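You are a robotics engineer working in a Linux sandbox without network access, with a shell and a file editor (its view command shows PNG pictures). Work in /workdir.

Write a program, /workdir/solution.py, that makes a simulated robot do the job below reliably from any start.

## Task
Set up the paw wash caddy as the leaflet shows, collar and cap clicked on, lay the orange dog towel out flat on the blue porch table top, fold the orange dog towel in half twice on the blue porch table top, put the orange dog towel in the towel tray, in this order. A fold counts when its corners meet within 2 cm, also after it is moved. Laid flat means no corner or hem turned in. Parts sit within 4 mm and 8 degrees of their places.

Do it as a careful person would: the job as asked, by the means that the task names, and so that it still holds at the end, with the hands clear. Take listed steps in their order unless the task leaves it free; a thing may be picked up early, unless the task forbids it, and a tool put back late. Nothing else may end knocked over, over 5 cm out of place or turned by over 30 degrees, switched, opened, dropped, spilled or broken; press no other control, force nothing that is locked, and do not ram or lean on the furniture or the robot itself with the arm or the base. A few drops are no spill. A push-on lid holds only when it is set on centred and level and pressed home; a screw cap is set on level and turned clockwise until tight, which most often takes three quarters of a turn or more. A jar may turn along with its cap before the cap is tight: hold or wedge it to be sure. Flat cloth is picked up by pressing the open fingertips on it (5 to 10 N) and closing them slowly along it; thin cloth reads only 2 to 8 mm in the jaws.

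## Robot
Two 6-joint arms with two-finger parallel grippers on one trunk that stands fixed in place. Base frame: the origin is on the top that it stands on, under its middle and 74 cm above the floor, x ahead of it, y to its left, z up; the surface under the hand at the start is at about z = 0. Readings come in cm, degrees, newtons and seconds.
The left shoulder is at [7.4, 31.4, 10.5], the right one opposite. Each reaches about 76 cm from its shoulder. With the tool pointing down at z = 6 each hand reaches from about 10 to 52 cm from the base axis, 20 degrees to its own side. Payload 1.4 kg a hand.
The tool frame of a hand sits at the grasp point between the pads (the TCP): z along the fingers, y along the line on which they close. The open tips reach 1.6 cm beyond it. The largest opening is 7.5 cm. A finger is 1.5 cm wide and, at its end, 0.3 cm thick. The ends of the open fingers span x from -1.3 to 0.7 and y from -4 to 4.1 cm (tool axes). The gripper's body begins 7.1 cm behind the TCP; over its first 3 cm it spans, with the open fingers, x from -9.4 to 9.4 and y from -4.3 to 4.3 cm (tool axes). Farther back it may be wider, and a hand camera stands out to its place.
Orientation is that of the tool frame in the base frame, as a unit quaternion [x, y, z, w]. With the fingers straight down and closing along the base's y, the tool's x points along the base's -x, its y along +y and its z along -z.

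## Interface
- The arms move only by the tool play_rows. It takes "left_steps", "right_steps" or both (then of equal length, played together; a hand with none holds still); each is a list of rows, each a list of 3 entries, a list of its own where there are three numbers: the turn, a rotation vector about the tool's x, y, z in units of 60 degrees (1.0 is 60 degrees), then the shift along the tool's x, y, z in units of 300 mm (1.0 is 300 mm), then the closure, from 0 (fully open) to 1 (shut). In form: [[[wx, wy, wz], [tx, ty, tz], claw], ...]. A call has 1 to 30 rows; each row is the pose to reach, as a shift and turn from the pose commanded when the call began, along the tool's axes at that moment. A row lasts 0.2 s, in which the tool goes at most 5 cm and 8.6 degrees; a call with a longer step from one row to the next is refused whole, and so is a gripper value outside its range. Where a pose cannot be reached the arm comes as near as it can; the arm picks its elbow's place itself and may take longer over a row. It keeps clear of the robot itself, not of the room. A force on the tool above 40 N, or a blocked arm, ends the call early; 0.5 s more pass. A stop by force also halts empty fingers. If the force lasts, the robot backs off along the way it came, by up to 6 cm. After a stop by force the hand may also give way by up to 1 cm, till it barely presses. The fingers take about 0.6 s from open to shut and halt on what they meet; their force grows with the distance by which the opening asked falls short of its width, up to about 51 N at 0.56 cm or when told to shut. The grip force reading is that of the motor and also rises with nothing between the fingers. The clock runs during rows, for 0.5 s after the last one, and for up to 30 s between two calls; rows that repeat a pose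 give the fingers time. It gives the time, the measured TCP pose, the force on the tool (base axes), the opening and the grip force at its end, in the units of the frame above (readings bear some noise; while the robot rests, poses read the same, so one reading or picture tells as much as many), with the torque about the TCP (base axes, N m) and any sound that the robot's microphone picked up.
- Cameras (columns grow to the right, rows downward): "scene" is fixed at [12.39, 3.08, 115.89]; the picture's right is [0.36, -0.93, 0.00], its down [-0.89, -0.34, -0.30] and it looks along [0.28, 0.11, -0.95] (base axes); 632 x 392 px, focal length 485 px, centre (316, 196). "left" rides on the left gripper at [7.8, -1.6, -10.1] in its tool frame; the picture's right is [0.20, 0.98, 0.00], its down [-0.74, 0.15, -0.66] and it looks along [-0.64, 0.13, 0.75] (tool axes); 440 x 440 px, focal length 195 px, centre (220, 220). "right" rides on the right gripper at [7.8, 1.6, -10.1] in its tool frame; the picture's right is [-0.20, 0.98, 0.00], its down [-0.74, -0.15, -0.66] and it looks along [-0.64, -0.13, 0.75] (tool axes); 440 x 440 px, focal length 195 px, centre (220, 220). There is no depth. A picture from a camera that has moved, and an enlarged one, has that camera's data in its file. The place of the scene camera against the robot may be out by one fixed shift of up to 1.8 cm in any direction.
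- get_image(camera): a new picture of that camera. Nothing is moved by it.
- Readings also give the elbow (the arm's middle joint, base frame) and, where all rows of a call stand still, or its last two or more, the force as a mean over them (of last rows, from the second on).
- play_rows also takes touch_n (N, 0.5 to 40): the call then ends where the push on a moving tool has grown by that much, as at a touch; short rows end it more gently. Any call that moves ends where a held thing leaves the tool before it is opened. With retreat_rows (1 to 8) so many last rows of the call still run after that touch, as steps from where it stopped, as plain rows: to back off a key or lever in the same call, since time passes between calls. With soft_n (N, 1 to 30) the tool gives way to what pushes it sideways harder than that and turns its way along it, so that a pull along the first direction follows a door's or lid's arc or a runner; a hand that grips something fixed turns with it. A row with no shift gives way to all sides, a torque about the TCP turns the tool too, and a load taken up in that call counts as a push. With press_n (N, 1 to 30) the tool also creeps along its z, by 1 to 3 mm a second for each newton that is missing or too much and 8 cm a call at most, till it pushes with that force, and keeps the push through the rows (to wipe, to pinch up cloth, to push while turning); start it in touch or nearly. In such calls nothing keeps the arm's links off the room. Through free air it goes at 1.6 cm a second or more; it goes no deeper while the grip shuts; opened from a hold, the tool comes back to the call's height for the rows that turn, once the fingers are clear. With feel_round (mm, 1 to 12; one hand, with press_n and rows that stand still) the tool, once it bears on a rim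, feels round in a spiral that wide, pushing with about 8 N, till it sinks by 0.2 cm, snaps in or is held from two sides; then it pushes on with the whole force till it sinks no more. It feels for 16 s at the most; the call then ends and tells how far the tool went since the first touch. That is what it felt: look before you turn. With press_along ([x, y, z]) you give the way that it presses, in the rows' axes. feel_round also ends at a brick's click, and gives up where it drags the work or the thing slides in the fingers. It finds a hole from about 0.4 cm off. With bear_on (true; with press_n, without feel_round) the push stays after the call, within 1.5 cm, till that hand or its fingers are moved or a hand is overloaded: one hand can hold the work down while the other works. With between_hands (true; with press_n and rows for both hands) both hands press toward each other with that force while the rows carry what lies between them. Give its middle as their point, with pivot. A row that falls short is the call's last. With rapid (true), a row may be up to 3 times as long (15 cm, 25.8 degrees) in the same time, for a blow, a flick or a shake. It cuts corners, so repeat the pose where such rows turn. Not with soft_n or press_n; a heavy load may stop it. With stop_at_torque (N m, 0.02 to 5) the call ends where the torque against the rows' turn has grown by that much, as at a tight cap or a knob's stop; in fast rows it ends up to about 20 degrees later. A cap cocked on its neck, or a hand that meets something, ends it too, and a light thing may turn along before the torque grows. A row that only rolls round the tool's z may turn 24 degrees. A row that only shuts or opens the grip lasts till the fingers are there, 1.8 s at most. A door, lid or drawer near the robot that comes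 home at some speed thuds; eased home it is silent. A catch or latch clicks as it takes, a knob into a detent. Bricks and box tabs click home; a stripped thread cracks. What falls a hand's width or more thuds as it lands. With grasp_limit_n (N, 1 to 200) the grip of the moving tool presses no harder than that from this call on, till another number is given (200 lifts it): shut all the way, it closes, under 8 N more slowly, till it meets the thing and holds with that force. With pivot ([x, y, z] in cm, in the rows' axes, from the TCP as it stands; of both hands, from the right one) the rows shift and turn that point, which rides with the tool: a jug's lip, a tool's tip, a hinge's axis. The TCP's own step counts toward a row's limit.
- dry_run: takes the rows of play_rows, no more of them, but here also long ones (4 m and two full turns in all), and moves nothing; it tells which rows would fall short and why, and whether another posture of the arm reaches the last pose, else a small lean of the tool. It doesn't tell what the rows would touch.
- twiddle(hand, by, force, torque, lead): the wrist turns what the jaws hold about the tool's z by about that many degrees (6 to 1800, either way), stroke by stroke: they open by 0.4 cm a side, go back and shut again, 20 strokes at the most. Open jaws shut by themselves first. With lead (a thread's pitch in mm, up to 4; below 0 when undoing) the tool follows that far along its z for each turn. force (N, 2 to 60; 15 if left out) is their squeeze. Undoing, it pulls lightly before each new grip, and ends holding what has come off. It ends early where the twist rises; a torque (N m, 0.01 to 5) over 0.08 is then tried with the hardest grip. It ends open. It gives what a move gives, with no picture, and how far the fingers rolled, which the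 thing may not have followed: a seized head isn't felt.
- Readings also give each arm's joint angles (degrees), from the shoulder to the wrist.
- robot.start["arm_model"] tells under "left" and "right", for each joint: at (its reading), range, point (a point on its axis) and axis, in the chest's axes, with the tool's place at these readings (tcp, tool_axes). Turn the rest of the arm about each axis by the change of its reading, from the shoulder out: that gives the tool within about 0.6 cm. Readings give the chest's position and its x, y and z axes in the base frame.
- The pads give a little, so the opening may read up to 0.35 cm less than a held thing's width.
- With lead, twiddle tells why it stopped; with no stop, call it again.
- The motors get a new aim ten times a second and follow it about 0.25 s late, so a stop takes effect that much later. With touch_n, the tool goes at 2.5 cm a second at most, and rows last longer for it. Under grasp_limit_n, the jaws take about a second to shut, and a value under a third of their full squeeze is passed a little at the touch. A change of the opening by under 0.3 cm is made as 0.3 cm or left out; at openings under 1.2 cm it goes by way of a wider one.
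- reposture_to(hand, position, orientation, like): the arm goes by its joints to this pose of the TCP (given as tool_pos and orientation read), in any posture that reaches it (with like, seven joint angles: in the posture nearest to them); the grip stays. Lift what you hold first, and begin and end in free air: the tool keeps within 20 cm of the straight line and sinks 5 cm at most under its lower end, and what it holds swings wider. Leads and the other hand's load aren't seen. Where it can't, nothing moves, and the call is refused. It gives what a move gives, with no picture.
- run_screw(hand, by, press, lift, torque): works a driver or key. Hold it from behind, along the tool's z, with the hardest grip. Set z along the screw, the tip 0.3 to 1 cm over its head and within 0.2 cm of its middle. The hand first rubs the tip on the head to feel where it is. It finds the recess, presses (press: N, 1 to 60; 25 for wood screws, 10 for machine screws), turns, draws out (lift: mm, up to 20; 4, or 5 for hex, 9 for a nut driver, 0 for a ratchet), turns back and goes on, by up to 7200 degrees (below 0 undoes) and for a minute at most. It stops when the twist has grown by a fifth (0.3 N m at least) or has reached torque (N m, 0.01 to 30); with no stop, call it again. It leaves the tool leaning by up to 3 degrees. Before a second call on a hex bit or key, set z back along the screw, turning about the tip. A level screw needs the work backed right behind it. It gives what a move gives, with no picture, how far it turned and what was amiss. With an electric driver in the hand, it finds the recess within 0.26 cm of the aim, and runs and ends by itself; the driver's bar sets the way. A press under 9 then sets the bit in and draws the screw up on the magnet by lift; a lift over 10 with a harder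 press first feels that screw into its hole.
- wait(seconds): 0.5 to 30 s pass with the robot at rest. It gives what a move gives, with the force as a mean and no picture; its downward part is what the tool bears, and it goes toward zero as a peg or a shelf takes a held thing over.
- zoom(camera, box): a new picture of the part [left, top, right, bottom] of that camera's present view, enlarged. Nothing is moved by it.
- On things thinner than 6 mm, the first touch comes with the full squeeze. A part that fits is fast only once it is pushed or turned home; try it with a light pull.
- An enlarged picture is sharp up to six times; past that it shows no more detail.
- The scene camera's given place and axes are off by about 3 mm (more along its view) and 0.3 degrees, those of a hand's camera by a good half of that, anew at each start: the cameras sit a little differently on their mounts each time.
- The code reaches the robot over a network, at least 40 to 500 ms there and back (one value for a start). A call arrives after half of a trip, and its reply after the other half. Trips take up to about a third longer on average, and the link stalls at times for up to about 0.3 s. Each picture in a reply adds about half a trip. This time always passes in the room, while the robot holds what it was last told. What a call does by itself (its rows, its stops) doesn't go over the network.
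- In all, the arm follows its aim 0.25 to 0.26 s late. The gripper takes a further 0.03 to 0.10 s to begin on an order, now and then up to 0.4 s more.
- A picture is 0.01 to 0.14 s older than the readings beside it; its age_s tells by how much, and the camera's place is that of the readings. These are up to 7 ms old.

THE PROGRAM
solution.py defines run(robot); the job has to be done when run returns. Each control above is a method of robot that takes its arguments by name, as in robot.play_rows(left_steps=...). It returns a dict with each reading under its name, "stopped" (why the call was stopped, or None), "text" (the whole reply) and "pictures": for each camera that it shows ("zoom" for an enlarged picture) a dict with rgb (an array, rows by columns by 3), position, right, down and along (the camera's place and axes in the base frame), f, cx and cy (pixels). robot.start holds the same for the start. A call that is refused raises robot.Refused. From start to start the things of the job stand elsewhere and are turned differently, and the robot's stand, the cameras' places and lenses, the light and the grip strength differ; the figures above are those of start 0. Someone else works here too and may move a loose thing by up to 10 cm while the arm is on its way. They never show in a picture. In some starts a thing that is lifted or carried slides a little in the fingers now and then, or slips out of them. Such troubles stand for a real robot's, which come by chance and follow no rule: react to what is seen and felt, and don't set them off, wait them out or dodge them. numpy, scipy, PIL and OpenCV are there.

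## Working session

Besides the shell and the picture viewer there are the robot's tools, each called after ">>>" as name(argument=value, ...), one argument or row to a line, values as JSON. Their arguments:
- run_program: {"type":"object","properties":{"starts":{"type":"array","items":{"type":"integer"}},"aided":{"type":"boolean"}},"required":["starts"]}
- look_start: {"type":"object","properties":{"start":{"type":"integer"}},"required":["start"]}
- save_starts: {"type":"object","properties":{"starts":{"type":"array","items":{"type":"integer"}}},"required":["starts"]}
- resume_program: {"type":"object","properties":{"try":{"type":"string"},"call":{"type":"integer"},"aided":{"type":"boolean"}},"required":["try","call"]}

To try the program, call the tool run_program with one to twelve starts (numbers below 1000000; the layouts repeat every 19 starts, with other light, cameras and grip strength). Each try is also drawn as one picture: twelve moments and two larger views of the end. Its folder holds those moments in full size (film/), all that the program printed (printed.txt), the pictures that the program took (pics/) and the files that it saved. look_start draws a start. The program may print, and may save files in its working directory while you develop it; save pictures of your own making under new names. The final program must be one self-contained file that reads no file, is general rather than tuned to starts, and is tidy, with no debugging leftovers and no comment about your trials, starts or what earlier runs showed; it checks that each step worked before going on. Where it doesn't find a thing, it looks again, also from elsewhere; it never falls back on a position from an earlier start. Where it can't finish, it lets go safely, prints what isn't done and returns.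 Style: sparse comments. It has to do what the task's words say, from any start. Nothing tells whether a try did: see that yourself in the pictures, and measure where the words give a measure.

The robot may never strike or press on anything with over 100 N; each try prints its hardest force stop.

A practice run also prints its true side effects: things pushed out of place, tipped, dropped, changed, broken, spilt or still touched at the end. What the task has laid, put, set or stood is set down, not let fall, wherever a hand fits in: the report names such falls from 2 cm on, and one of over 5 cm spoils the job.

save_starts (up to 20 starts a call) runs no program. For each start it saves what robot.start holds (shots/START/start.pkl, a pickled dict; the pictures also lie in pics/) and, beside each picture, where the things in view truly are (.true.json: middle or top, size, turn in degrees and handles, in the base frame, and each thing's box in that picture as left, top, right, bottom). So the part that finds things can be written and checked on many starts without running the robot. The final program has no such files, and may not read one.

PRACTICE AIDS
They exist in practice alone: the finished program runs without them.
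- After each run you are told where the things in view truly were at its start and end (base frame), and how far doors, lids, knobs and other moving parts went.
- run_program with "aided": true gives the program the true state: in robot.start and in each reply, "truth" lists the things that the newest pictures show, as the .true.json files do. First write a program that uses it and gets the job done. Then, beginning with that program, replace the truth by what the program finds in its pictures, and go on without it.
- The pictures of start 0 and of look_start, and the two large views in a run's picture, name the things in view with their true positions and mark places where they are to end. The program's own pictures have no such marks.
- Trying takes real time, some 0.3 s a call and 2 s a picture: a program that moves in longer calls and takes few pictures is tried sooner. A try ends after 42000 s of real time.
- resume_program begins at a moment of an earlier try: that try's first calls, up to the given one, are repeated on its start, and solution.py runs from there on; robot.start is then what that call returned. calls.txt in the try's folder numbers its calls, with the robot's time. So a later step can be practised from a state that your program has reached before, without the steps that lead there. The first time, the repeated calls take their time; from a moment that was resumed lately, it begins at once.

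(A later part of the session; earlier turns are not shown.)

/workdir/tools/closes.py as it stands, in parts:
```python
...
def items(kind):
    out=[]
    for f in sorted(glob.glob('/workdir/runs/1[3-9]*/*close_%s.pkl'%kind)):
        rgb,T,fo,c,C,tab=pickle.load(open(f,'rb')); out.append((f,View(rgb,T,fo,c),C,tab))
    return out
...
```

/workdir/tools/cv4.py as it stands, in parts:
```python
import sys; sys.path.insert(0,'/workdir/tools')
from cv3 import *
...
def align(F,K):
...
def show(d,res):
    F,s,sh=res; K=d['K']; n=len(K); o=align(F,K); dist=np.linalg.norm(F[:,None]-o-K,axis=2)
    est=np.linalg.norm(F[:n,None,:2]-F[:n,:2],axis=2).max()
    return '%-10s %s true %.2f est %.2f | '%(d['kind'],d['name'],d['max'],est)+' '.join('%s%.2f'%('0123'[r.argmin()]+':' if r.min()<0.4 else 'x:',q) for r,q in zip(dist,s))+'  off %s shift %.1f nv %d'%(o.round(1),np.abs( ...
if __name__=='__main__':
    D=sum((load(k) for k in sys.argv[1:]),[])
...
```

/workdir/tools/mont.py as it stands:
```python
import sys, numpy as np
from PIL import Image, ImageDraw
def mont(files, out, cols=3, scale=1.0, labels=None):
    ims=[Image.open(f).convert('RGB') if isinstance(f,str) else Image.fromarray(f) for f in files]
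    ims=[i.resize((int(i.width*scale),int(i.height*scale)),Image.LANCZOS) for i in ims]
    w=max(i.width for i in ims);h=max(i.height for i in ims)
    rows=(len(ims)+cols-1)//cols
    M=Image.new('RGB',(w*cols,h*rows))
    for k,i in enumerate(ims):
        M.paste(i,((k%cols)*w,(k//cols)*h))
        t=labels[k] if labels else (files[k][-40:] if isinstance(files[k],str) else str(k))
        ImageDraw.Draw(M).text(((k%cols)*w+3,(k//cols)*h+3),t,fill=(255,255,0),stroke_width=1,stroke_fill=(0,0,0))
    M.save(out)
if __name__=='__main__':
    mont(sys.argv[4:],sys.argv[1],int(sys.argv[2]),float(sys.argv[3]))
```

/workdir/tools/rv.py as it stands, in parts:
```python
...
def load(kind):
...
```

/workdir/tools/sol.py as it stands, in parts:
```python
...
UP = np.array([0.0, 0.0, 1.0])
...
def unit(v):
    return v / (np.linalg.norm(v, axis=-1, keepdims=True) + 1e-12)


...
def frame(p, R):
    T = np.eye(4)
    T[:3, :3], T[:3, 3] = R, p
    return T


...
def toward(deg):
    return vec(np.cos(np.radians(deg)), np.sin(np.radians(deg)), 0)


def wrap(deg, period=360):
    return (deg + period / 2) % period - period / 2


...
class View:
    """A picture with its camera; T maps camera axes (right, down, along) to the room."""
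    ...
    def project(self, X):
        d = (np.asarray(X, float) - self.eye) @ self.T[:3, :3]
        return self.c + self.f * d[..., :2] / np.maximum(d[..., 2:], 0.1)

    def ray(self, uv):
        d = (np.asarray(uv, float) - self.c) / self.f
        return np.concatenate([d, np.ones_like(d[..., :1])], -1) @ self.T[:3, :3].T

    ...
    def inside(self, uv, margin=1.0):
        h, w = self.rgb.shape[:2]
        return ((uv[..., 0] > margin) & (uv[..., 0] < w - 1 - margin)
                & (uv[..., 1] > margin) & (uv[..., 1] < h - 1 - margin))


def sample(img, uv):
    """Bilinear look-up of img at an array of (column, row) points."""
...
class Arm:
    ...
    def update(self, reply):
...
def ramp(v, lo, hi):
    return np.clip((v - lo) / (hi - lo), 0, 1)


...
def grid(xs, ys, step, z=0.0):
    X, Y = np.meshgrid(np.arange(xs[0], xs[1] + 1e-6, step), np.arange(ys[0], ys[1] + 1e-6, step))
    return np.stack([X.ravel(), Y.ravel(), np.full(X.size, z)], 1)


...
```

View /workdir/v/a.png

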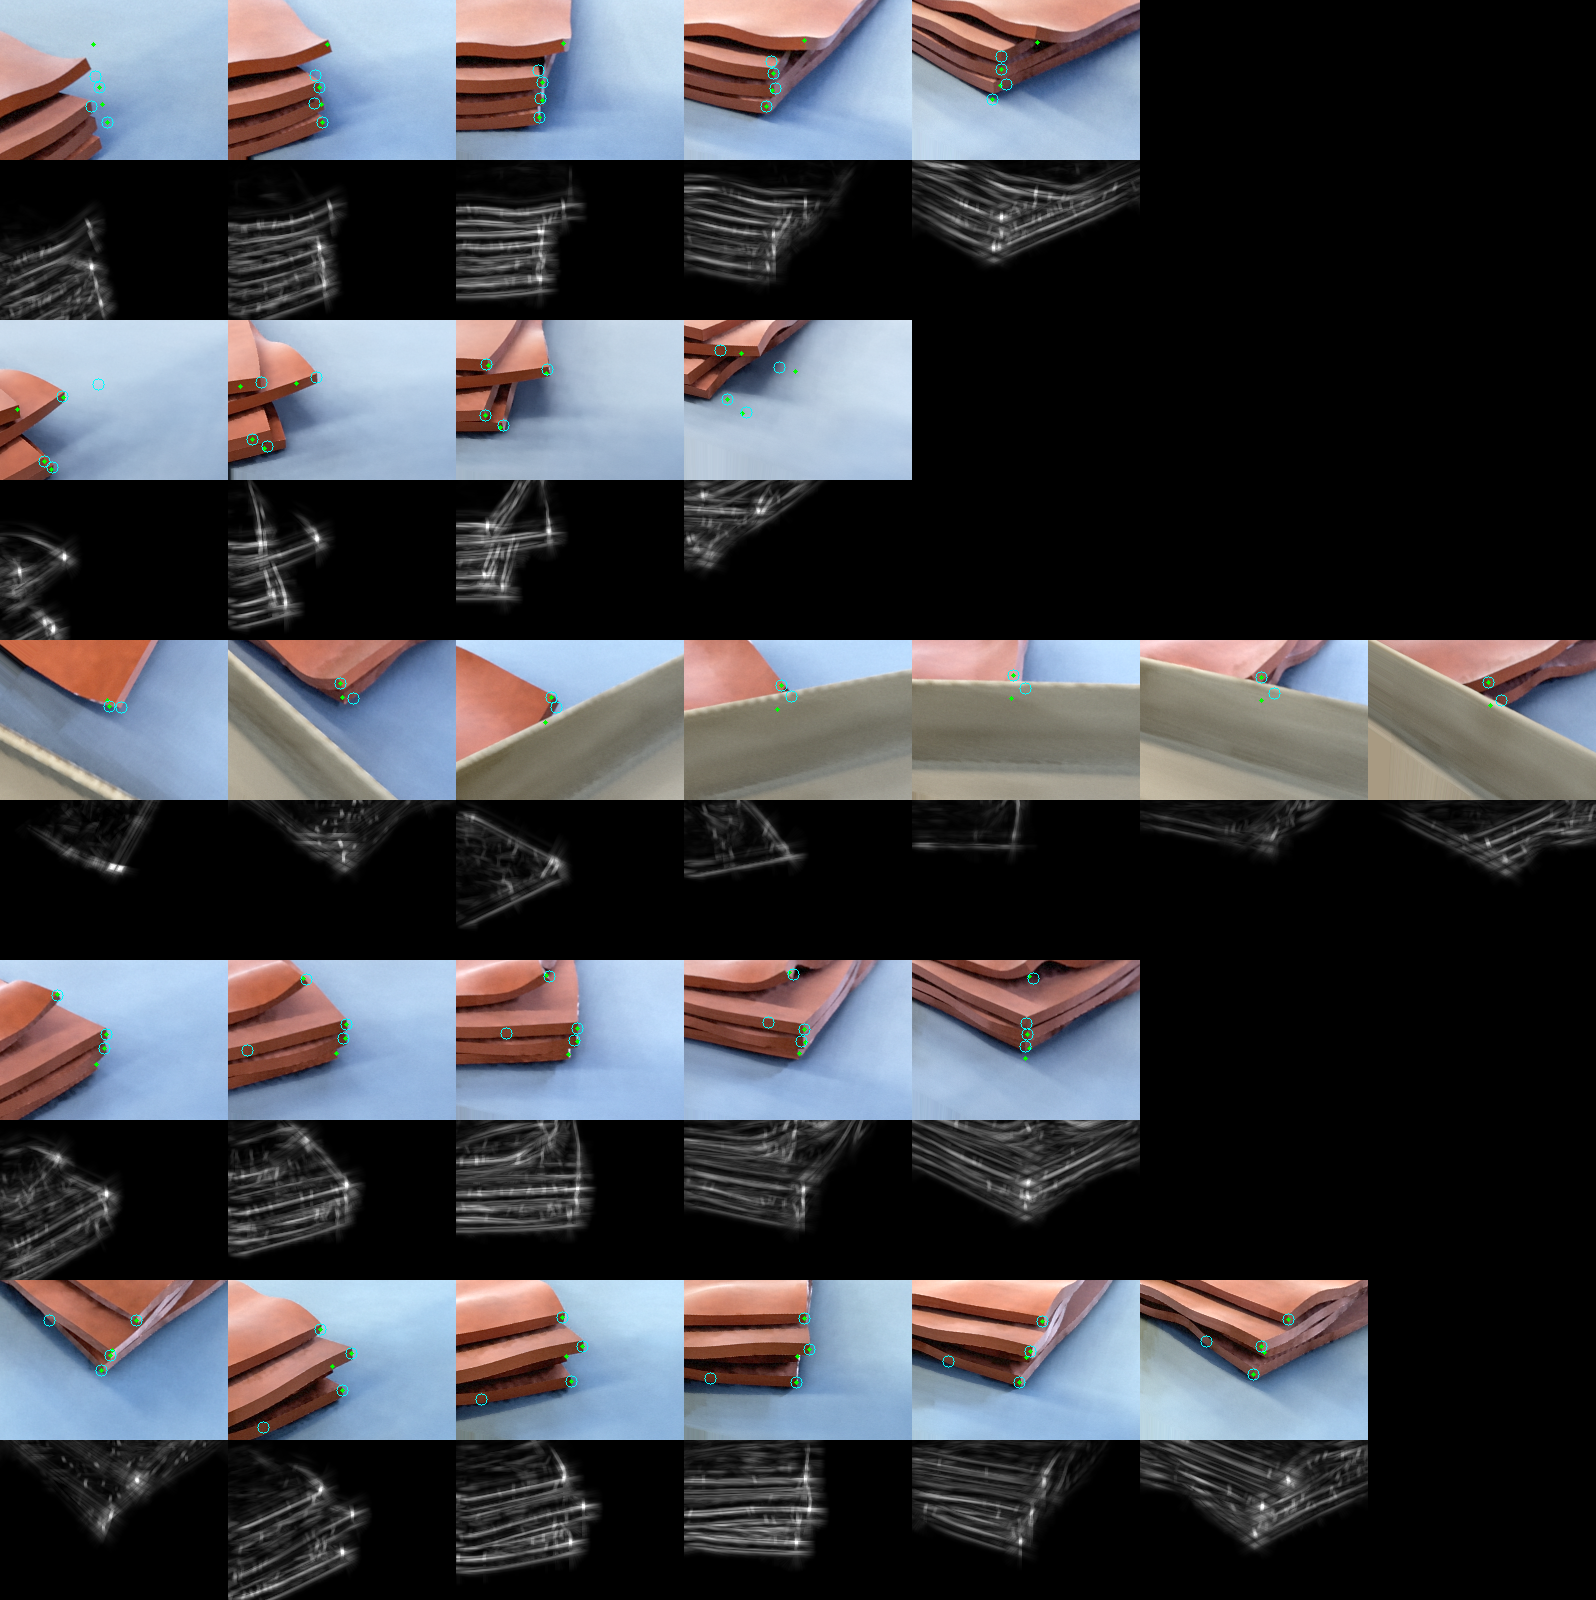

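```bash
cd /workdir && cat > tools/cv6.py <<'EOF'
import sys; sys.path.insert(0,'/workdir/tools')
from rv import *
import multiprocessing as mp, os
cv2.setNumThreads(1)
PX, HALF, N = 25, 4.0, 48; ANG=np.arange(N)*2*np.pi/N
def facing(view,c,inward):
    z=unit(c-view.eye); x=unit(np.cross(z,UP+0.3*toward(inward)*(z[2]<-0.95))); R=np.c_[x,np.cross(z,x),z]
    n=int(2*HALF*PX); new=View(None,frame(view.eye,R),PX*np.linalg.norm(c-view.eye),(n/2,n/2))
    uv=view.project(view.eye+new.ray(np.dstack(np.meshgrid(np.arange(n),np.arange(n))))*10)
    new.rgb=sample(cv2.GaussianBlur(np.float32(view.rgb),(0,0),0.25*view.f/new.f),uv)
    new.valid=view.inside(uv,2)
    return new
def edges(v,P):
    l=np.log(v.rgb+P['dark'])
    L=np.dstack([l[...,0],P['g']*l[...,1:].mean(2),P['ch']*(l[...,0]-l[...,1:].mean(2))])
    gx,gy=(ndimage.gaussian_filter(L,(P['s'],P['s'],0),order=o) for o in ((0,1,0),(1,0,0)))
    J=((gx+1j*gy)**2).sum(2); m=np.sqrt(np.abs(J))+1e-6; phi=np.angle(J)/2
    uv=np.dstack(np.meshgrid(*[np.arange(len(m))]*2)); n=np.dstack([np.cos(phi),np.sin(phi)])
    side=(sample(m,uv+P['r']*n)+sample(m,uv-P['r']*n))/2
    top=m>=np.maximum(sample(m,uv+n),sample(m,uv-n))
    e=ramp(m-side,P['lo'],P['lo']+P['hi'])*top*ramp(side/m,P['sh'],P['sh']-0.15)
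    red=cv2.dilate(np.float32(ramp(cv2.GaussianBlur(l[...,0]-l[...,1],(0,0),1.5),0.25,0.45)),np.ones((5,5)))
    return np.float32(e*red*v.valid),np.float32(phi+np.pi/2)
def shift(M,d):
    return cv2.warpAffine(M,np.float32([[1,0,-d[0]],[0,1,-d[1]]]),M.shape[::-1])
def seg(theta,lo,hi):
    r=int(max(abs(lo),abs(hi))+2); y,x=np.mgrid[-r:r+1,-r:r+1]
    t,n=x*np.cos(theta)+y*np.sin(theta), y*np.cos(theta)-x*np.sin(theta)
    k=ramp(t,lo-0.5,lo+0.5)*ramp(t,hi+0.5,hi-0.5)*ramp(np.abs(n),1,0)
    return np.float32(k/k.sum())
def response(v,c,inward,P):
    e,phi=edges(v,P); on=e>0; O=[]
    for t in ANG[:N//2]:
        o=0*e; o[on]=e[on]*np.exp(-(wrap(phi[on]-t,np.pi)/P['da'])**2); O.append(cv2.dilate(o,np.ones((3,3))))
    O=O*2
    H=np.array([cv2.filter2D(o,-1,seg(t,P['l0']*PX,P['len']*PX)) for o,t in zip(O,ANG)])
    H=H-P['kap']*np.roll(H,N//2,0)
    out=[]
    for lean in ([0] if P['lean']<0.05 else [0,1,-1]):
        nrm=unit(UP+lean*P['lean']*toward(inward))
        up=v.project(c+P['h']*nrm)-v.project(c); h=np.linalg.norm(up); hems=[]
        for s in (1,-1):
            ways=np.array([toward(inward+45*s+a)+(b-lean*P['lean']*0.7)*UP for a in np.linspace(-P['yaw'],P['yaw'],9) for b in np.linspace(-P['sl'],P['sl'],11)])
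            d=v.project(c+0.5*ways)-v.project(c); ks=np.unique(np.rint(np.arctan2(d[:,1],d[:,0])/ANG[1]).astype(int)%N)
            vis=ramp(unit(v.eye-c)@-toward(inward-45*s),P['v0'],P['v0']+0.25)*(h>2.2)*P['bot']
            hems.append(np.max([(shift(H[k],up)+vis*shift(H[k],-up))/(1+vis) for k in ks],0))
        A,B=np.maximum(hems,0)
        if h>2.2:
            Vv=[]; k0=int(round(np.arctan2(-up[1],-up[0])/ANG[1]))
            for k in range(k0-int(P['nv']),k0+int(P['nv'])+1):
                t=ANG[k]; b=cv2.filter2D(O[k],-1,seg(t,-h/2,h/2)); w=1.8*h*np.array([np.cos(t),np.sin(t)])
                Vv.append(cv2.filter2D(O[k],-1,seg(t,P['vi']-h,h-P['vi']))-P['vk']*(shift(b,w)+shift(b,-w))/2)
            Vv=np.maximum(np.max(Vv,0),0)
        else: Vv=np.minimum(A,B)
        q=P['q']; out.append(((A+0.02)**q+(B+0.02)**q+P['wv']*(Vv+P['vb'])**q)**(1/q)/(2+P['wv'])**(1/q)-P['lp']*abs(lean))
    return np.max(out,0)
def disk(r):
    r=int(round(r)); return cv2.getStructuringElement(cv2.MORPH_ELLIPSE,(2*r+1,2*r+1))
def pick(views,maps,sh,X,r,n,P):
    M=[cv2.GaussianBlur(cv2.dilate(m,disk(r)),(0,0),max(1,r/2)) for m in maps]
    U=np.array([v.project(X)+s for v,s in zip(views,sh)])
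    vals=np.array([sample(m,u) for m,u in zip(M,U)])
    S=vals.mean(0); keep=S>0.04*S.max(); X,U,vals=X[keep],U[:,keep],vals[:,keep]; found=[];score=[]
    for k in range(n):
        S=vals.mean(0); j=S.argmax(); found.append(X[j]); score.append(S[j])
        vals=vals*ramp(np.linalg.norm(U-U[:,j,None],axis=2),r+P['ex'],r+P['ex']+4)*(np.linalg.norm(X-X[j],axis=1)>0.42)
    return np.array(found),np.array(score)**(1/P['pow'])
def space(c,step=0.1):
    return np.stack(np.meshgrid(*[np.arange(-3.0,3.1,step)]*2,np.arange(-1.8,2.2,step)),-1).reshape(-1,3)+c
def vote(views,maps,c,n,P,sh=None):
    maps=[np.float32(np.maximum(m-P['base'],0)**P['pow']) for m in maps]
    if sh is None:
        sh=np.zeros((len(views),2)); D=grid((-36,36),(-36,36),1)[:,:2]
        prior=(1+(D**2).sum(1)/P['sig']**2)**-P['tail']
        for r in (8,5,3,2):
            F,s=pick(views,maps,sh,space(c,0.2 if r>3 else 0.12),r,n,P)
            for i,(v,m) in enumerate(zip(views,maps)):
                m=cv2.GaussianBlur(cv2.dilate(m**(1/P['pow']),disk(r/2)),(0,0),1.5)
                sh[i]=D[((s@sample(m,v.project(F)[:,None]+D))*prior).argmax()]
    return *pick(views,maps,sh,space(c),P['rf'],n+2,P),sh
P=dict(dark=10,g=0.5,ch=0.7,s=1.0,r=2.2,lo=0.005,hi=0.012,sh=0.8,da=0.25,l0=0.07,len=0.7,kap=0.7,sl=0.6,yaw=20,bot=1.0,vk=0.5,h=0.225,v0=0.1,nv=3,vi=1.2,
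       q=0.4,wv=1,vb=0.03,lean=0,lp=0.03,base=0.25,pow=1.5,ex=2,rf=2,sig=6,tail=0.2)
from cv4 import align, show
def one(a):
    d,P,sh=a; c=d['c']
    return vote(d['F'],[response(v,c,d['inward'],P) for v in d['F']],c,len(d['K']),P,sh)
def data(*kinds):
    D=sum((load(k) for k in kinds),[])
    for d in D: d['F']=[facing(v,d['c'],d['inward']) for v in d['V']]; del d['V'],d['views']
    return D
if __name__=='__main__':
    if os.path.exists('/tmp/P.pkl'): P.update(pickle.load(open('/tmp/P.pkl','rb')))
    D=data(*sys.argv[1:])
    with mp.Pool() as p: res=p.map(one,[(d,P,None) for d in D])
    for d,r in zip(D,res): print(show(d,r),np.abs(r[2]).max())
    pickle.dump({d['name']:r for d,r in zip(D,res)},open('/tmp/sh.pkl','wb'))
EOF
time OMP_NUM_THREADS=1 OPENBLAS_NUM_THREADS=1 python3 tools/cv6.py tray quarter half_left | cut -c1-8,12-
```

```text
tray    134/0742 true 2.55 est 2.48 | 3:0.63 0:0.51 1:0.51 2:0.44 x:0.28 x:0.24  off [-0.2  0.3  0. ] shift 1.8 nv 10 4.0
tray    142/0644 true 2.83 est 2.83 | 1:0.61 3:0.54 2:0.52 x:0.29 0:0.25 x:0.22  off [-0.1 -0.4  0.1] shift 1.2 nv 9 4.0
tray    142/0879 true 3.34 est 3.34 | 2:0.65 3:0.61 1:0.39 x:0.33 x:0.26 x:0.24  off [ 0.  -0.3  0.1] shift 1.7 nv 9 7.0
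tray    144/0751 true 1.97 est 1.97 | 2:0.63 3:0.60 0:0.59 1:0.33 x:0.27 x:0.26  off [-0.7 -0.2  0.3] shift 2.2 nv 10 7.0
tray    145/0499 true 1.89 est 1.75 | 3:0.62 2:0.58 1:0.51 x:0.23 x:0.22 x:0.20  off [ 0.2 -0.6  0.4] shift 3.4 nv 10 9.0
tray    145/0739 true 1.63 est 1.56 | 3:0.55 2:0.49 0:0.42 1:0.40 2:0.31 x:0.25  off [ 0.1 -0.5  0.5] shift 2.5 nv 10 9.0
tray    147/0584 true 2.47 est 2.38 | 3:0.67 2:0.60 0:0.56 1:0.52 x:0.26 1:0.25  off [ 0.7 -0.1  0.3] shift 1.9 nv 10 5.0
tray    148/0580 true 2.43 est 1.92 | 3:0.56 2:0.56 1:0.37 x:0.20 x:0.19 x:0.19  off [0.7 0.4 0. ] shift 2.5 nv 10 7.0
tray    148/0783 true 2.24 est 2.28 | 3:0.65 2:0.58 1:0.45 0:0.28 x:0.25 x:0.22  off [0.8 0.4 0. ] shift 2.4 nv 10 7.0
tray    148/0962 true 1.68 est 1.66 | 2:0.64 3:0.62 1:0.41 0:0.28 x:0.23 x:0.20  off [ 0.8  0.4 -0.1] shift 2.5 nv 10 7.0
tray    149/0620 true 2.12 est 2.09 | 3:0.65 1:0.64 2:0.53 0:0.50 x:0.31 x:0.23  off [ 0.3 -0.8  0. ] shift 1.3 nv 9 5.0
tray    149/0814 true 2.37 est 2.33 | 1:0.59 3:0.58 2:0.57 0:0.28 x:0.23 x:0.22  off [ 0.2 -0.8  0.1] shift 1.7 nv 9 4.0
tray    149/1052 true 3.06 est 3.06 | 3:0.66 1:0.59 0:0.54 2:0.49 x:0.26 x:0.20  off [ 0.2 -0.8  0. ] shift 1.3 nv 9 4.0
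tray    150/0857 true 5.39 est 1.21 | 1:0.61 0:0.53 x:0.25 x:0.25 x:0.20 x:0.20  off [-0.5  0.  -0.1] shift 2.3 nv 9 7.0
tray    151/0531 true 4.59 est 2.83 | 1:0.68 3:0.58 2:0.44 x:0.23 x:0.22 x:0.22  off [-0.2 -0.8  0.1] shift 2.5 nv 10 8.0
tray    151/0766 true 1.98 est 1.91 | 0:0.58 2:0.57 1:0.56 3:0.47 x:0.27 x:0.25  off [-0.1 -0.7  0. ] shift 2.6 nv 9 8.0
tray    152/0769 true 2.64 est 2.64 | 0:0.58 1:0.54 3:0.49 2:0.47 x:0.23 x:0.22  off [ 0.9 -0.7  0.1] shift 2.8 nv 9 8.0
tray    153/0588 true 2.51 est 2.59 | 2:0.62 1:0.59 3:0.51 0:0.30 x:0.24 x:0.24  off [-0.   0.1  0. ] shift 1.8 nv 10 6.0
tray    153/0782 true 0.81 est 0.89 | 3:0.61 1:0.53 2:0.48 0:0.46 x:0.31 x:0.25  off [-0. -0.  0.] shift 1.6 nv 10 6.0
quarter 134/0694 true 1.89 est 1.84 | 3:0.64 0:0.58 2:0.51 1:0.38 x:0.28 x:0.27  off [-0.4  0.3  0.1] shift 1.1 nv 6 3.0
quarter 142/0598 true 2.80 est 2.70 | 3:0.66 1:0.56 2:0.42 0:0.40 x:0.29 x:0.27  off [ 0.1 -0.5  0.2] shift 1.9 nv 6 5.0
quarter 142/0832 true 3.13 est 3.22 | 1:0.57 3:0.44 2:0.39 x:0.32 x:0.28 x:0.25  off [ 0.2 -0.5  0.2] shift 1.8 nv 5 4.0
quarter 144/0703 true 1.41 est 1.73 | 3:0.59 2:0.59 0:0.56 x:0.25 x:0.22 x:0.19  off [-0.5 -0.1  0.2] shift 2.8 nv 6 5.0
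quarter 145/0451 true 1.56 est 1.49 | 2:0.61 1:0.47 3:0.34 0:0.27 x:0.27 x:0.25  off [ 0.1 -0.2  0.2] shift 3.0 nv 5 5.0
quarter 145/0691 true 1.17 est 1.17 | 1:0.57 2:0.52 0:0.50 3:0.50 3:0.26 x:0.24  off [ 0.2 -0.3  0.3] shift 3.1 nv 6 8.0
quarter 147/0535 true 1.84 est 1.73 | 3:0.64 2:0.60 0:0.42 1:0.36 x:0.35 x:0.32  off [0.6 0.3 0. ] shift 2.9 nv 5 9.0
quarter 147/0981 true 3.35 est 3.35 | 2:0.58 3:0.55 0:0.55 1:0.50 x:0.26 x:0.24  off [0.7 0.4 0. ] shift 2.3 nv 5 6.0
quarter 148/0532 true 1.06 est 1.14 | 3:0.62 2:0.49 0:0.46 1:0.33 x:0.30 x:0.22  off [ 0.8  0.2 -0.1] shift 2.3 nv 6 5.0
quarter 148/0735 true 1.49 est 1.49 | 3:0.66 1:0.54 0:0.53 2:0.44 x:0.30 x:0.29  off [ 0.7  0.6 -0.2] shift 2.6 nv 5 5.0
quarter 148/0914 true 1.60 est 2.82 | 2:0.64 3:0.60 0:0.32 x:0.29 1:0.28 x:0.26  off [ 0.8  0.4 -0.3] shift 3.8 nv 5 11.0
quarter 149/0574 true 2.06 est 2.06 | 3:0.67 1:0.57 2:0.51 0:0.49 x:0.38 x:0.28  off [-0.1 -0.7  0.1] shift 1.3 nv 5 2.0
quarter 149/0768 true 2.73 est 2.72 | 1:0.62 2:0.55 0:0.52 3:0.51 x:0.24 x:0.23  off [-0.1 -0.7  0.1] shift 1.1 nv 5 3.0
quarter 149/1006 true 2.37 est 2.33 | 2:0.61 3:0.57 0:0.51 1:0.32 x:0.26 x:0.22  off [-0.1 -0.5  0. ] shift 1.6 nv 5 4.0
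quarter 150/0558 true 3.74 est 3.72 | 3:0.58 1:0.54 2:0.53 0:0.33 x:0.28 x:0.24  off [-0.6 -0.  -0.1] shift 1.8 nv 6 6.0
quarter 150/0811 true 3.03 est 3.14 | 1:0.62 2:0.52 3:0.44 0:0.43 x:0.27 x:0.22  off [-0.6 -0.  -0.1] shift 2.0 nv 6 5.0
quarter 151/0482 true 1.93 est 2.20 | 2:0.63 1:0.63 3:0.61 x:0.37 x:0.30 x:0.28  off [ 0.4 -0.4 -0.1] shift 4.4 nv 4 19.0
quarter 151/0719 true 1.61 est 1.53 | 2:0.59 0:0.50 3:0.41 1:0.39 x:0.30 x:0.28  off [ 0.1 -0.4  0.1] shift 5.2 nv 5 19.0
quarter 152/0478 true 2.56 est 2.64 | 3:0.62 2:0.55 0:0.50 1:0.44 x:0.27 x:0.25  off [ 0.6  0.  -0.6] shift 4.5 nv 4 8.0
quarter 152/0722 true 1.75 est 1.66 | 0:0.67 3:0.67 2:0.52 1:0.45 x:0.31 x:0.24  off [ 0.2 -1.   0. ] shift 9.9 nv 4 28.0
quarter 153/0540 true 1.43 est 1.43 | 2:0.57 1:0.44 0:0.42 3:0.39 x:0.25 x:0.24  off [-0.3  0.1  0. ] shift 2.1 nv 6 5.0
quarter 153/0734 true 1.00 est 1.00 | 1:0.65 3:0.63 0:0.57 2:0.56 x:0.29 x:0.25  off [-0.2 -0.1  0. ] shift 1.9 nv 7 6.0
half_lef134/0639 true 1.40 est 1.32 | 0:0.65 1:0.59 x:0.25 x:0.22  off [-0.2  0.5  0.1] shift 1.7 nv 6 4.0
half_lef143/0757 true 1.13 est 0.99 | 0:0.66 x:0.44 x:0.24 1:0.21  off [-0.5  0.6 -0.2] shift 1.2 nv 6 3.0
half_lef145/0398 true 1.90 est 2.00 | 0:0.58 1:0.56 x:0.23 x:0.23  off [-0.  -0.1  0.1] shift 1.5 nv 6 4.0
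half_lef147/0482 true 1.20 est 1.10 | 0:0.65 1:0.61 x:0.32 x:0.23  off [0.8 0.1 0.2] shift 2.5 nv 4 5.0
half_lef147/0928 true 2.48 est 2.34 | 0:0.68 1:0.57 x:0.17 x:0.16  off [0.7 0.4 0.1] shift 1.9 nv 5 5.0
half_lef148/0682 true 1.40 est 1.40 | 0:0.57 1:0.50 x:0.22 x:0.18  off [ 0.3  0.7 -0.1] shift 2.3 nv 5 5.0
half_lef150/0503 true 1.64 est 1.72 | 0:0.62 1:0.41 x:0.33 x:0.26  off [-0.9  0.6 -0.2] shift 2.0 nv 5 7.0
half_lef151/0431 true 2.48 est 2.48 | 1:0.64 0:0.63 x:0.22 x:0.21  off [-0.3 -0.6  0.2] shift 3.4 nv 5 9.0
half_lef151/0666 true 1.70 est 1.71 | 1:0.67 0:0.64 x:0.30 0:0.29  off [-0.2 -0.6  0.2] shift 1.6 nv 5 6.0
half_lef152/0429 true 2.55 est 2.55 | 0:0.71 1:0.59 x:0.23 x:0.19  off [ 0.8 -0.4 -0.1] shift 0.8 nv 3 2.0
half_lef153/0485 true 1.12 est 1.02 | 0:0.71 1:0.58 1:0.23 x:0.19  off [-0.   0.3  0.1] shift 1.7 nv 5 5.0
real	0m25.585s
user	0m47.244s
sys	0m0.596s
```

```bash
cd /workdir && cat > tools/cv7.py <<'EOF'
import sys; sys.path.insert(0,'/workdir/tools')
from cv6 import *
import cv6
D=data('tray','quarter','half_left'); R0=pickle.load(open('/tmp/sh.pkl','rb'))
D=[d for d in D if d['name'] not in('150/0857','143/0757')]
def job(a):
    i,P=a; d=D[i]; F0,_,sh=R0[d['name']]; o=align(F0,d['K'])
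    F,s,_=one((d,P,sh)); dist=np.linalg.norm(F[:,None]-o-d['K'],axis=2)
    t=np.zeros(len(d['K'])); f=[]
    for r,q in zip(dist,s):
        k=r.argmin()
        if r[k]<0.45 and t[k]==0: t[k]=q
        else: f.append((q,np.linalg.norm(F[len(f)+(t>0).sum(),:2]-(d['K']+o)[:,:2],axis=1).min()))
    return t,max(q for q,_ in f)
sig=lambda x:1/(1+np.exp(-x))
def score(pool,P):
    res=pool.map(job,[(i,P) for i in range(len(D))]); T=np.concatenate([t for t,_ in res]); Fa=np.array([f for _,f in res]); sc=np.median(T)
    rank=sum(sig((t-f)/sc/0.06).sum() for t,f in res)
    thr=max((sig((T/sc-th)/0.05).sum()-1.5*sig((Fa/sc-th)/0.05).sum(),th*sc) for th in np.arange(0.2,0.9,0.01))
    return (rank+thr[0])/2,thr[1],len(T),sum((t>f).all() for t,f in res)
steps=dict(lean=.4,kap=.2,q=.25,pow=.6,base=.07,wv=.5,len=.2,vk=.3,bot=.5,lo=.003,hi=.007,s=.2,sh=.1,da=.07,sl=.2,dark=5,g=.4,ch=.4,ex=2,nv=1,v0=.1,vb=.03,rf=1,h=.02,r=.6,yaw=8,l0=.05,vi=.7,lp=.03)
with mp.Pool() as pool:
    best=score(pool,P); print(best,flush=True)
    for rnd in range(2):
        for k,st in steps.items():
            for sgn in (1,-1):
                moved=False
                while True:
                    Q=dict(P); Q[k]=round(P[k]+sgn*st,4)
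                    if Q[k]<0 or Q[k]==0 and k in('q','rf','hi','len','s','dark','pow'): break
                    s=score(pool,Q); print(k,Q[k],np.round(s,2),flush=True)
                    if s[0]>best[0]+0.15: best=s; P.update(Q); moved=True; pickle.dump(P,open('/tmp/P.pkl','wb'))
                    else: break
                if moved: break
        print('PASS',best,P,flush=True)
EOF
OMP_NUM_THREADS=1 OPENBLAS_NUM_THREADS=1 nohup python3 tools/cv7.py > /tmp/cv7.log 2>&1 &
sleep 1; cd /workdir; for r in 062_start104 062_start106 062_start108 134_start116; do echo == $r; grep -E "FAILED|scan|lying|end |set down|STOPPED|Error" runs/$r/log.txt | cut -c1-170 | sed -n 8,34p; ls runs/$r | grep -E "ck_|failed" | head -8 | tr '\n' ' '; done
```

```text
== 062_start104
[134 t=218 r=365] FAILED collar the left hand was stopped on its way: stopped in row 5 (left hand): the held thing left the tool; the commanded pose is now the measured o
[153 t=251 r=407] scan collar [44.98 20.12  0.  ] 0.53
[153 t=251 r=407] scan lying collar [42.12 23.37  3.  ] -59.99999999999999 0.67
[153 t=251 r=408] scan soap [31.75 28.12  0.  ] 0.7
[153 t=251 r=409] scan lying soap [27.25 23.28  1.9 ] 48.00000000000001 0.42
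[153 t=251 r=409] scan brush [36.69 49.8   0.  ] 0.78
[153 t=251 r=410] scan lying brush [34.2  47.08  1.6 ] 51.0 0.61
[153 t=251 r=410] scan balm [28.15 35.45  0.  ] 0.82
[153 t=251 r=412] scan lying balm [37.01 56.9   1.3 ] -81.00000000000001 0.52
[153 t=251 r=412] scan cap [37.07 55.53  0.  ] 0.92
[153 t=251 r=412] scan lying cap [35.86 54.26  1.3 ] 45.0 0.95
[166 t=278 r=437] scan collar [45.33 19.82  0.  ] 0.6
[166 t=278 r=437] scan lying collar [40.23 18.72  3.  ] 29.999999999999996 0.68
[166 t=278 r=438] scan soap [31.72 28.07  0.  ] 0.74
[166 t=278 r=439] scan lying soap [27.65 23.48  1.9 ] 48.00000000000001 0.42
[166 t=278 r=439] scan brush [36.68 49.84  0.  ] 0.77
[166 t=278 r=439] scan lying brush [34.86 47.4   1.6 ] 48.00000000000001 0.55
[166 t=278 r=440] scan balm [28.17 35.47  0.  ] 0.8
[166 t=278 r=440] scan lying balm [37.01 56.9   1.3 ] -81.00000000000001 0.47
[166 t=278 r=440] scan cap [37.1  55.62  0.  ] 0.93
[166 t=278 r=441] scan lying cap [36.14 54.38  1.3 ] 51.0 0.95
[168 t=292 r=452] FAILED collar a part was moved
[186 t=328 r=483] scan collar [45.25 20.13  0.  ] 0.59
[186 t=328 r=483] scan lying collar [40.34 18.92  3.  ] 21.0 0.67
[186 t=328 r=485] scan soap [31.75 28.12  0.  ] 0.73
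[186 t=328 r=485] scan lying soap [27.25 23.28  1.9 ] 48.00000000000001 0.41
[186 t=328 r=486] scan brush [36.72 49.83  0.  ] 0.77
ck_failed_135.pkl ck_failed_169.pkl ck_failed_189.pkl ck_failed_209.pkl ck_failed_229.pkl ck_failed_249.pkl ck_failed_269.pkl d0135_failed.jpg == 062_start106
[47 t=78 r=107] FAILED washer a part was moved
[65 t=109 r=147] scan washer [35.63 22.8   0.  ] 0.97
[65 t=109 r=148] scan lying washer [32.35 20.46  2.8 ] 42.0 0.7
[65 t=109 r=148] scan liner [23.58 26.87  0.  ] 0.91
[65 t=109 r=148] scan lying liner [20.78 23.07  2.2 ] 57.00000000000001 0.6
[65 t=109 r=149] scan collar [49.87 50.1   0.  ] 0.94
[65 t=109 r=149] scan lying collar [46.32 45.23  3.  ] 59.99999999999999 0.78
[65 t=109 r=150] scan soap [27.57 36.67  0.  ] 0.8
[65 t=109 r=150] scan lying soap [17.98 37.86  1.9 ] 99.0 0.51
[65 t=109 r=150] scan brush [29.77 44.27  0.  ] 0.88
[65 t=109 r=151] scan lying brush [28.18 41.    1.6 ] 66.0 0.63
[65 t=109 r=152] scan balm [30.17  7.67  0.  ] 0.82
[65 t=109 r=152] scan lying balm [12.26 43.1   1.3 ] 26.999999999999993 0.44
[65 t=109 r=152] scan cap [26.23 18.58  0.  ] 0.93
[65 t=109 r=153] scan lying cap [25.04 19.23  1.3 ] -23.999999999999996 0.96
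[171 t=262 r=434] FAILED soap the left hand was stopped on its way: stopped in row 8 (left hand): the held thing left the tool; the commanded pose is now the measured one
[190 t=292 r=463] scan soap [16.47 -5.7   0.  ] 0.28
[190 t=292 r=464] scan lying soap [28.54 39.38  1.9 ] -171.00000000000003 0.78
[190 t=292 r=465] scan brush [29.73 44.27  0.  ] 0.85
[190 t=292 r=465] scan lying brush [27.69 41.06  1.6 ] 57.00000000000001 0.61
[190 t=292 r=466] scan balm [30.16  7.71  0.  ] 0.82
[190 t=292 r=466] scan lying balm [12.25 42.56  1.3 ] 33.0 0.47
[190 t=292 r=466] scan cap [26.27 18.58  0.  ] 0.93
[190 t=292 r=467] scan lying cap [24.86 19.28  1.3 ] -27.000000000000014 0.96
[193 t=301 r=474] end 1 -0.53448105 0.033706605 0.38048148
[193 t=301 r=474] FAILED soap the soap lies out of reach
[211 t=331 r=504] scan soap [16.45 -3.61  0.  ] 0.29
ck_failed_172.pkl ck_failed_194.pkl ck_failed_215.pkl ck_failed_236.pkl ck_failed_257.pkl ck_failed_278.pkl ck_failed_299.pkl ck_failed_48.pkl == 062_start108
[86 t=123 r=203] FAILED liner the left hand was stopped on its way: stopped in row 1 (left hand): the held thing left the tool; the commanded pose is now the measured one
[105 t=148 r=236] scan liner [40.21 30.53  0.  ] 0.57
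[105 t=148 r=236] scan lying liner [33.95 31.2   2.2 ] 0.0 0.72
[105 t=148 r=236] scan collar [31.83 44.53  0.  ] 0.9
[105 t=148 r=237] scan lying collar [61.23 41.12  3.  ] 29.999999999999996 0.66
[105 t=148 r=238] scan soap [34.74  9.64  0.  ] 0.82
[105 t=148 r=240] scan lying soap [32.06 12.14  1.9 ] -45.000000000000014 0.41
[105 t=148 r=240] scan brush [39.37 36.25  0.  ] 0.7
[105 t=148 r=241] scan lying brush [40.38 30.7   1.6 ] 93.0 0.48
[105 t=148 r=241] scan balm [25.47 20.4   0.  ] 0.86
[105 t=148 r=242] scan lying balm [31.44 49.43  1.3 ] 72.0 0.43
[105 t=148 r=242] scan cap [32.73 53.3   0.  ] 0.94
[105 t=148 r=242] scan lying cap [32.55 51.55  1.3 ] 87.0 0.95
[108 t=155 r=251] end 0 -0.055085182 0.057797525 0.38904172
[108 t=155 r=251] FAILED liner the liner lies out of reach
[126 t=180 r=284] scan liner [40.19 30.53  0.  ] 0.57
[126 t=180 r=284] scan lying liner [34.4 31.5  2.2] -9.0 0.71
[126 t=180 r=285] scan collar [31.84 44.47  0.  ] 0.89
[126 t=180 r=285] scan lying collar [60.8  41.79  3.  ] 26.999999999999993 0.65
[126 t=180 r=286] scan soap [34.76  9.59  0.  ] 0.81
[126 t=180 r=287] scan lying soap [32.06 12.14  1.9 ] -45.000000000000014 0.4
[126 t=180 r=287] scan brush [39.38 36.22  0.  ] 0.67
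[126 t=180 r=288] scan lying brush [35.7  36.22  1.6 ] 3.0000000000000004 0.41
[126 t=180 r=288] scan balm [25.47 20.4   0.  ] 0.86
[126 t=180 r=289] scan lying balm [31.44 49.43  1.3 ] 72.0 0.43
[126 t=180 r=289] scan cap [32.75 53.32  0.  ] 0.94
[126 t=180 r=289] scan lying cap [32.12 51.86  1.3 ] 63.0 0.95
ck_both_408.pkl ck_failed_109.pkl ck_failed_87.pkl ck_flat_1018.pkl ck_flat_1034.pkl ck_flat_1050.pkl ck_flat_1066.pkl ck_flat_1486.pkl == 134_start116
[60 t=114 r=96] FAILED washer the left hand was stopped on its way: stopped in row 6 (left hand): the held thing left the tool; the commanded pose is now the measured one
[79 t=150 r=123] scan washer [40.4 33.6  0. ] 0.0
[79 t=150 r=124] scan lying washer [14.99 33.55  2.8 ] 12.0 0.0
[79 t=150 r=124] scan liner [24.32 31.97  0.  ] 0.94
[79 t=150 r=126] scan lying liner [22.6  29.98  2.2 ] 36.0 0.47
[79 t=150 r=126] scan collar [53.85 45.56  0.  ] 0.94
[79 t=150 r=126] scan lying collar [49.54 46.08  3.  ] -21.000000000000032 0.72
[79 t=150 r=127] scan soap [31.62 33.    0.  ] 0.75
[79 t=150 r=128] scan lying soap [26.81 32.54  1.9 ] 3.0000000000000004 0.4
[79 t=150 r=128] scan brush [46.1  17.17  0.  ] 0.78
[79 t=150 r=128] scan lying brush [42.87 18.08  1.6 ] -18.000000000000014 0.53
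[79 t=150 r=129] scan balm [37.45 16.6   0.  ] 0.85
[79 t=150 r=129] scan lying balm [34.3  17.94  1.3 ] -21.000000000000032 0.48
[79 t=150 r=129] scan cap [40.7  58.87  0.  ] 0.88
[79 t=150 r=130] scan lying cap [39.46 59.28  1.3 ] -27.000000000000014 0.93
[92 t=179 r=150] scan washer [40.4 24.6  0. ] 0.0
[92 t=179 r=151] scan lying washer [ 9.19 42.65  2.8 ] -12.0 0.0
[92 t=179 r=151] scan liner [24.35 31.92  0.  ] 0.93
[92 t=179 r=151] scan lying liner [21.77 31.87  2.2 ] -5.999999999999997 0.46
[92 t=179 r=151] scan collar [53.88 45.56  0.  ] 0.94
[92 t=179 r=152] scan lying collar [52.46 42.66  3.  ] 84.0 0.68
[92 t=179 r=152] scan soap [31.6  33.02  0.  ] 0.74
[92 t=179 r=153] scan lying soap [43.04 17.95  1.9 ] -18.000000000000014 0.41
[92 t=179 r=153] scan brush [46.08 17.12  0.  ] 0.8
[92 t=179 r=154] scan lying brush [43.08 18.79  1.6 ] -27.000000000000014 0.53
[92 t=179 r=154] scan balm [37.47 16.57  0.  ] 0.86
[92 t=179 r=155] scan lying balm [34.89 18.76  1.3 ] -39.00000000000003 0.47
ck_failed_61.pkl d0061_failed.jpg 
```

```bash
cd /workdir && sed -n '/plan washer/,/FAILED/p' runs/134_start116/log.txt | cut -c1-200; ls runs/134_start116 | head -50 | tr '\n' ' '; sed -n '/plan collar/,/FAILED/p' runs/062_start104/log.txt | cut -c1-200;  python3 tools/mont.py v/a.png 4 0.9 runs/134_start116/d0061_failed.jpg runs/062_start104/d0135_failed.jpg runs/062_start106/d0172_failed.jpg runs/062_start108/d0087_failed.jpg $(ls runs/062_start104/d016*.jpg | head -2) $(ls runs/062_start106/d019*.jpg | head -2)
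```

```text
[45 t=82 r=71] plan washer [  2.36  32.   -41.45]
[45 t=82 r=71] travel left [25.78 12.52 10.6 ] height None room 1.3 1.1
[47 t=93 r=77] see washer [-0.1  -0.09 -0.01] 0.94 0.85
[53 t=101 r=84] see washer [ 0.23 -0.06 -0.02] 0.87 0.86
[53 t=101 r=84] at grasp [ 0.35 -0.17 -0.  ] 0.6472973481527022
[55 t=105 r=87] see washer [-0.06 -0.   -0.01] 0.88 0.86
[55 t=105 r=87] at grasp [-0.09  0.03 -0.06] 0.2891301287740043
[56 t=108 r=89] grip 5.47 5.6 36.2
[57 t=108 r=90] gripped [ 0.09 -0.01  0.01] [-0.15  0.37] 0.8 -0.9 [-0.04 -0.22 -0.04]
[59 t=110 r=93] held washer [ 0.02  0.01 -0.01] [-0.02 -0.02] [0.82 0.82 0.55] true [ 0.3  -0.39  0.13]
[59 t=110 r=93] travel left [53.82 32.99 11.05] height 12 room 1.0 0.9
[60 t=114 r=96]    reply play_rows stopped in row 6 (left hand): the held thing left the tool; the commanded pose is now the measured one {'heard': 'thud', 'stopped in row 6 (left hand)': 'the held th
[60 t=114 r=96] FAILED washer the left hand was stopped on its way: stopped in row 6 (left hand): the held thing left the tool; the commanded pose is now the measured one
calls.txt ck_failed_61.pkl d0006_mark.jpg d0008_mark.jpg d0010_mark.jpg d0012_mark.jpg d0014_mark.jpg d0016_mark.jpg d0018_mark.jpg d0020_mark.jpg d0022_mark.jpg d0024_mark.jpg d0026_mark.jpg d0028_mark.jpg d0047_see_washer.jpg d0053_see_washer.jpg d0055_see_washer.jpg d0057_gripped_washer.jpg d0059_held_washer.jpg d0061_failed.jpg film film.png log.txt pics printed.txt solution.py [119 t=195 r=328] plan collar [  2.6  20.  -23.4]
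[119 t=195 r=328] travel left [42.19 14.36  5.9 ] height None room 1.6 1.4
[121 t=199 r=334] see collar [-0.13  0.16  0.11] 1.0 0.83
[127 t=206 r=345] see collar [-0.14 -0.07  0.02] 1.0 0.75
[127 t=206 r=345] at grasp [-0.53  0.11 -0.31] 0.9224198605514393
[129 t=209 r=349] see collar [-0.01 -0.04  0.02] 0.99 0.65
[129 t=209 r=349] at grasp [ 0.3   0.15 -0.04] 0.7616804678603611
[130 t=212 r=353] grip 5.86 6.0 32.3
[131 t=212 r=355] gripped [-0.05  0.09  0.01] [-0.09 -0.03] 0.97 0.5 [-0.45 -0.04  0.11]
[133 t=214 r=360] held collar [-0.01  0.   -0.  ] [ 0.08 -0.01] [0.95 0.94 0.6 ] true [-0.12 -0.23  0.26]
[133 t=214 r=361] travel left [53.18 32.67 13.98] height 12 room 1.7 1.6
[134 t=218 r=365]    reply play_rows stopped in row 5 (left hand): the held thing left the tool; the commanded pose is now the measured one {'stopped in row 5 (left hand)': 'the held thing left the to
[134 t=218 r=365] FAILED collar the left hand was stopped on its way: stopped in row 5 (left hand): the held thing left the tool; the commanded pose is now the measured one
[166 t=278 r=443] plan collar [   2.06   20.   -104.54]
[166 t=278 r=443] travel left [45.35 19.88  5.9 ] height None room 1.6 1.4
[168 t=292 r=452] see collar [-1.88  0.2  -0.  ] 0.05 0.24
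[168 t=292 r=452] FAILED collar a part was moved
[186 t=328 r=491] plan collar [   1.93   20.   -104.15]
[186 t=328 r=491] travel left [45.26 20.19  5.9 ] height None room 1.8 1.6
[188 t=343 r=500] see collar [-2.31 -1.56  0.  ] 0.17 0.42
[188 t=343 r=500] FAILED collar a part was moved
[206 t=379 r=542] plan collar [   2.03   20.   -104.25]
[206 t=379 r=542] travel left [45.33 20.09  5.9 ] height None room 1.8 1.6
[208 t=394 r=551] see collar [-2.37 -1.88 -0.  ] 0.19 0.44
[208 t=394 r=551] FAILED collar a part was moved
[226 t=430 r=589] plan collar [   2.06   20.   -104.32]
[226 t=430 r=589] travel left [45.51 20.    5.9 ] height None room 1.8 1.6
[228 t=444 r=597] see collar [-1.17 -1.69 -0.  ] 0.21 0.09
[228 t=444 r=597] FAILED collar a part was moved
[246 t=480 r=635] plan collar [   2.06   20.   -104.2 ]
[246 t=480 r=635] travel left [45.5  20.09  5.9 ] height None room 1.8 1.6
[248 t=495 r=645] see collar [-2.39 -2.14 -0.01] 0.19 0.44
[248 t=495 r=645] FAILED collar a part was moved
[266 t=531 r=683] plan collar [   2.03   20.   -104.37]
[266 t=531 r=683] travel left [45.73 19.91  5.9 ] height None room 1.8 1.6
[268 t=545 r=693] see collar [-2.32 -2.06  0.  ] 0.18 0.43
[268 t=545 r=693] FAILED collar a part was moved
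```

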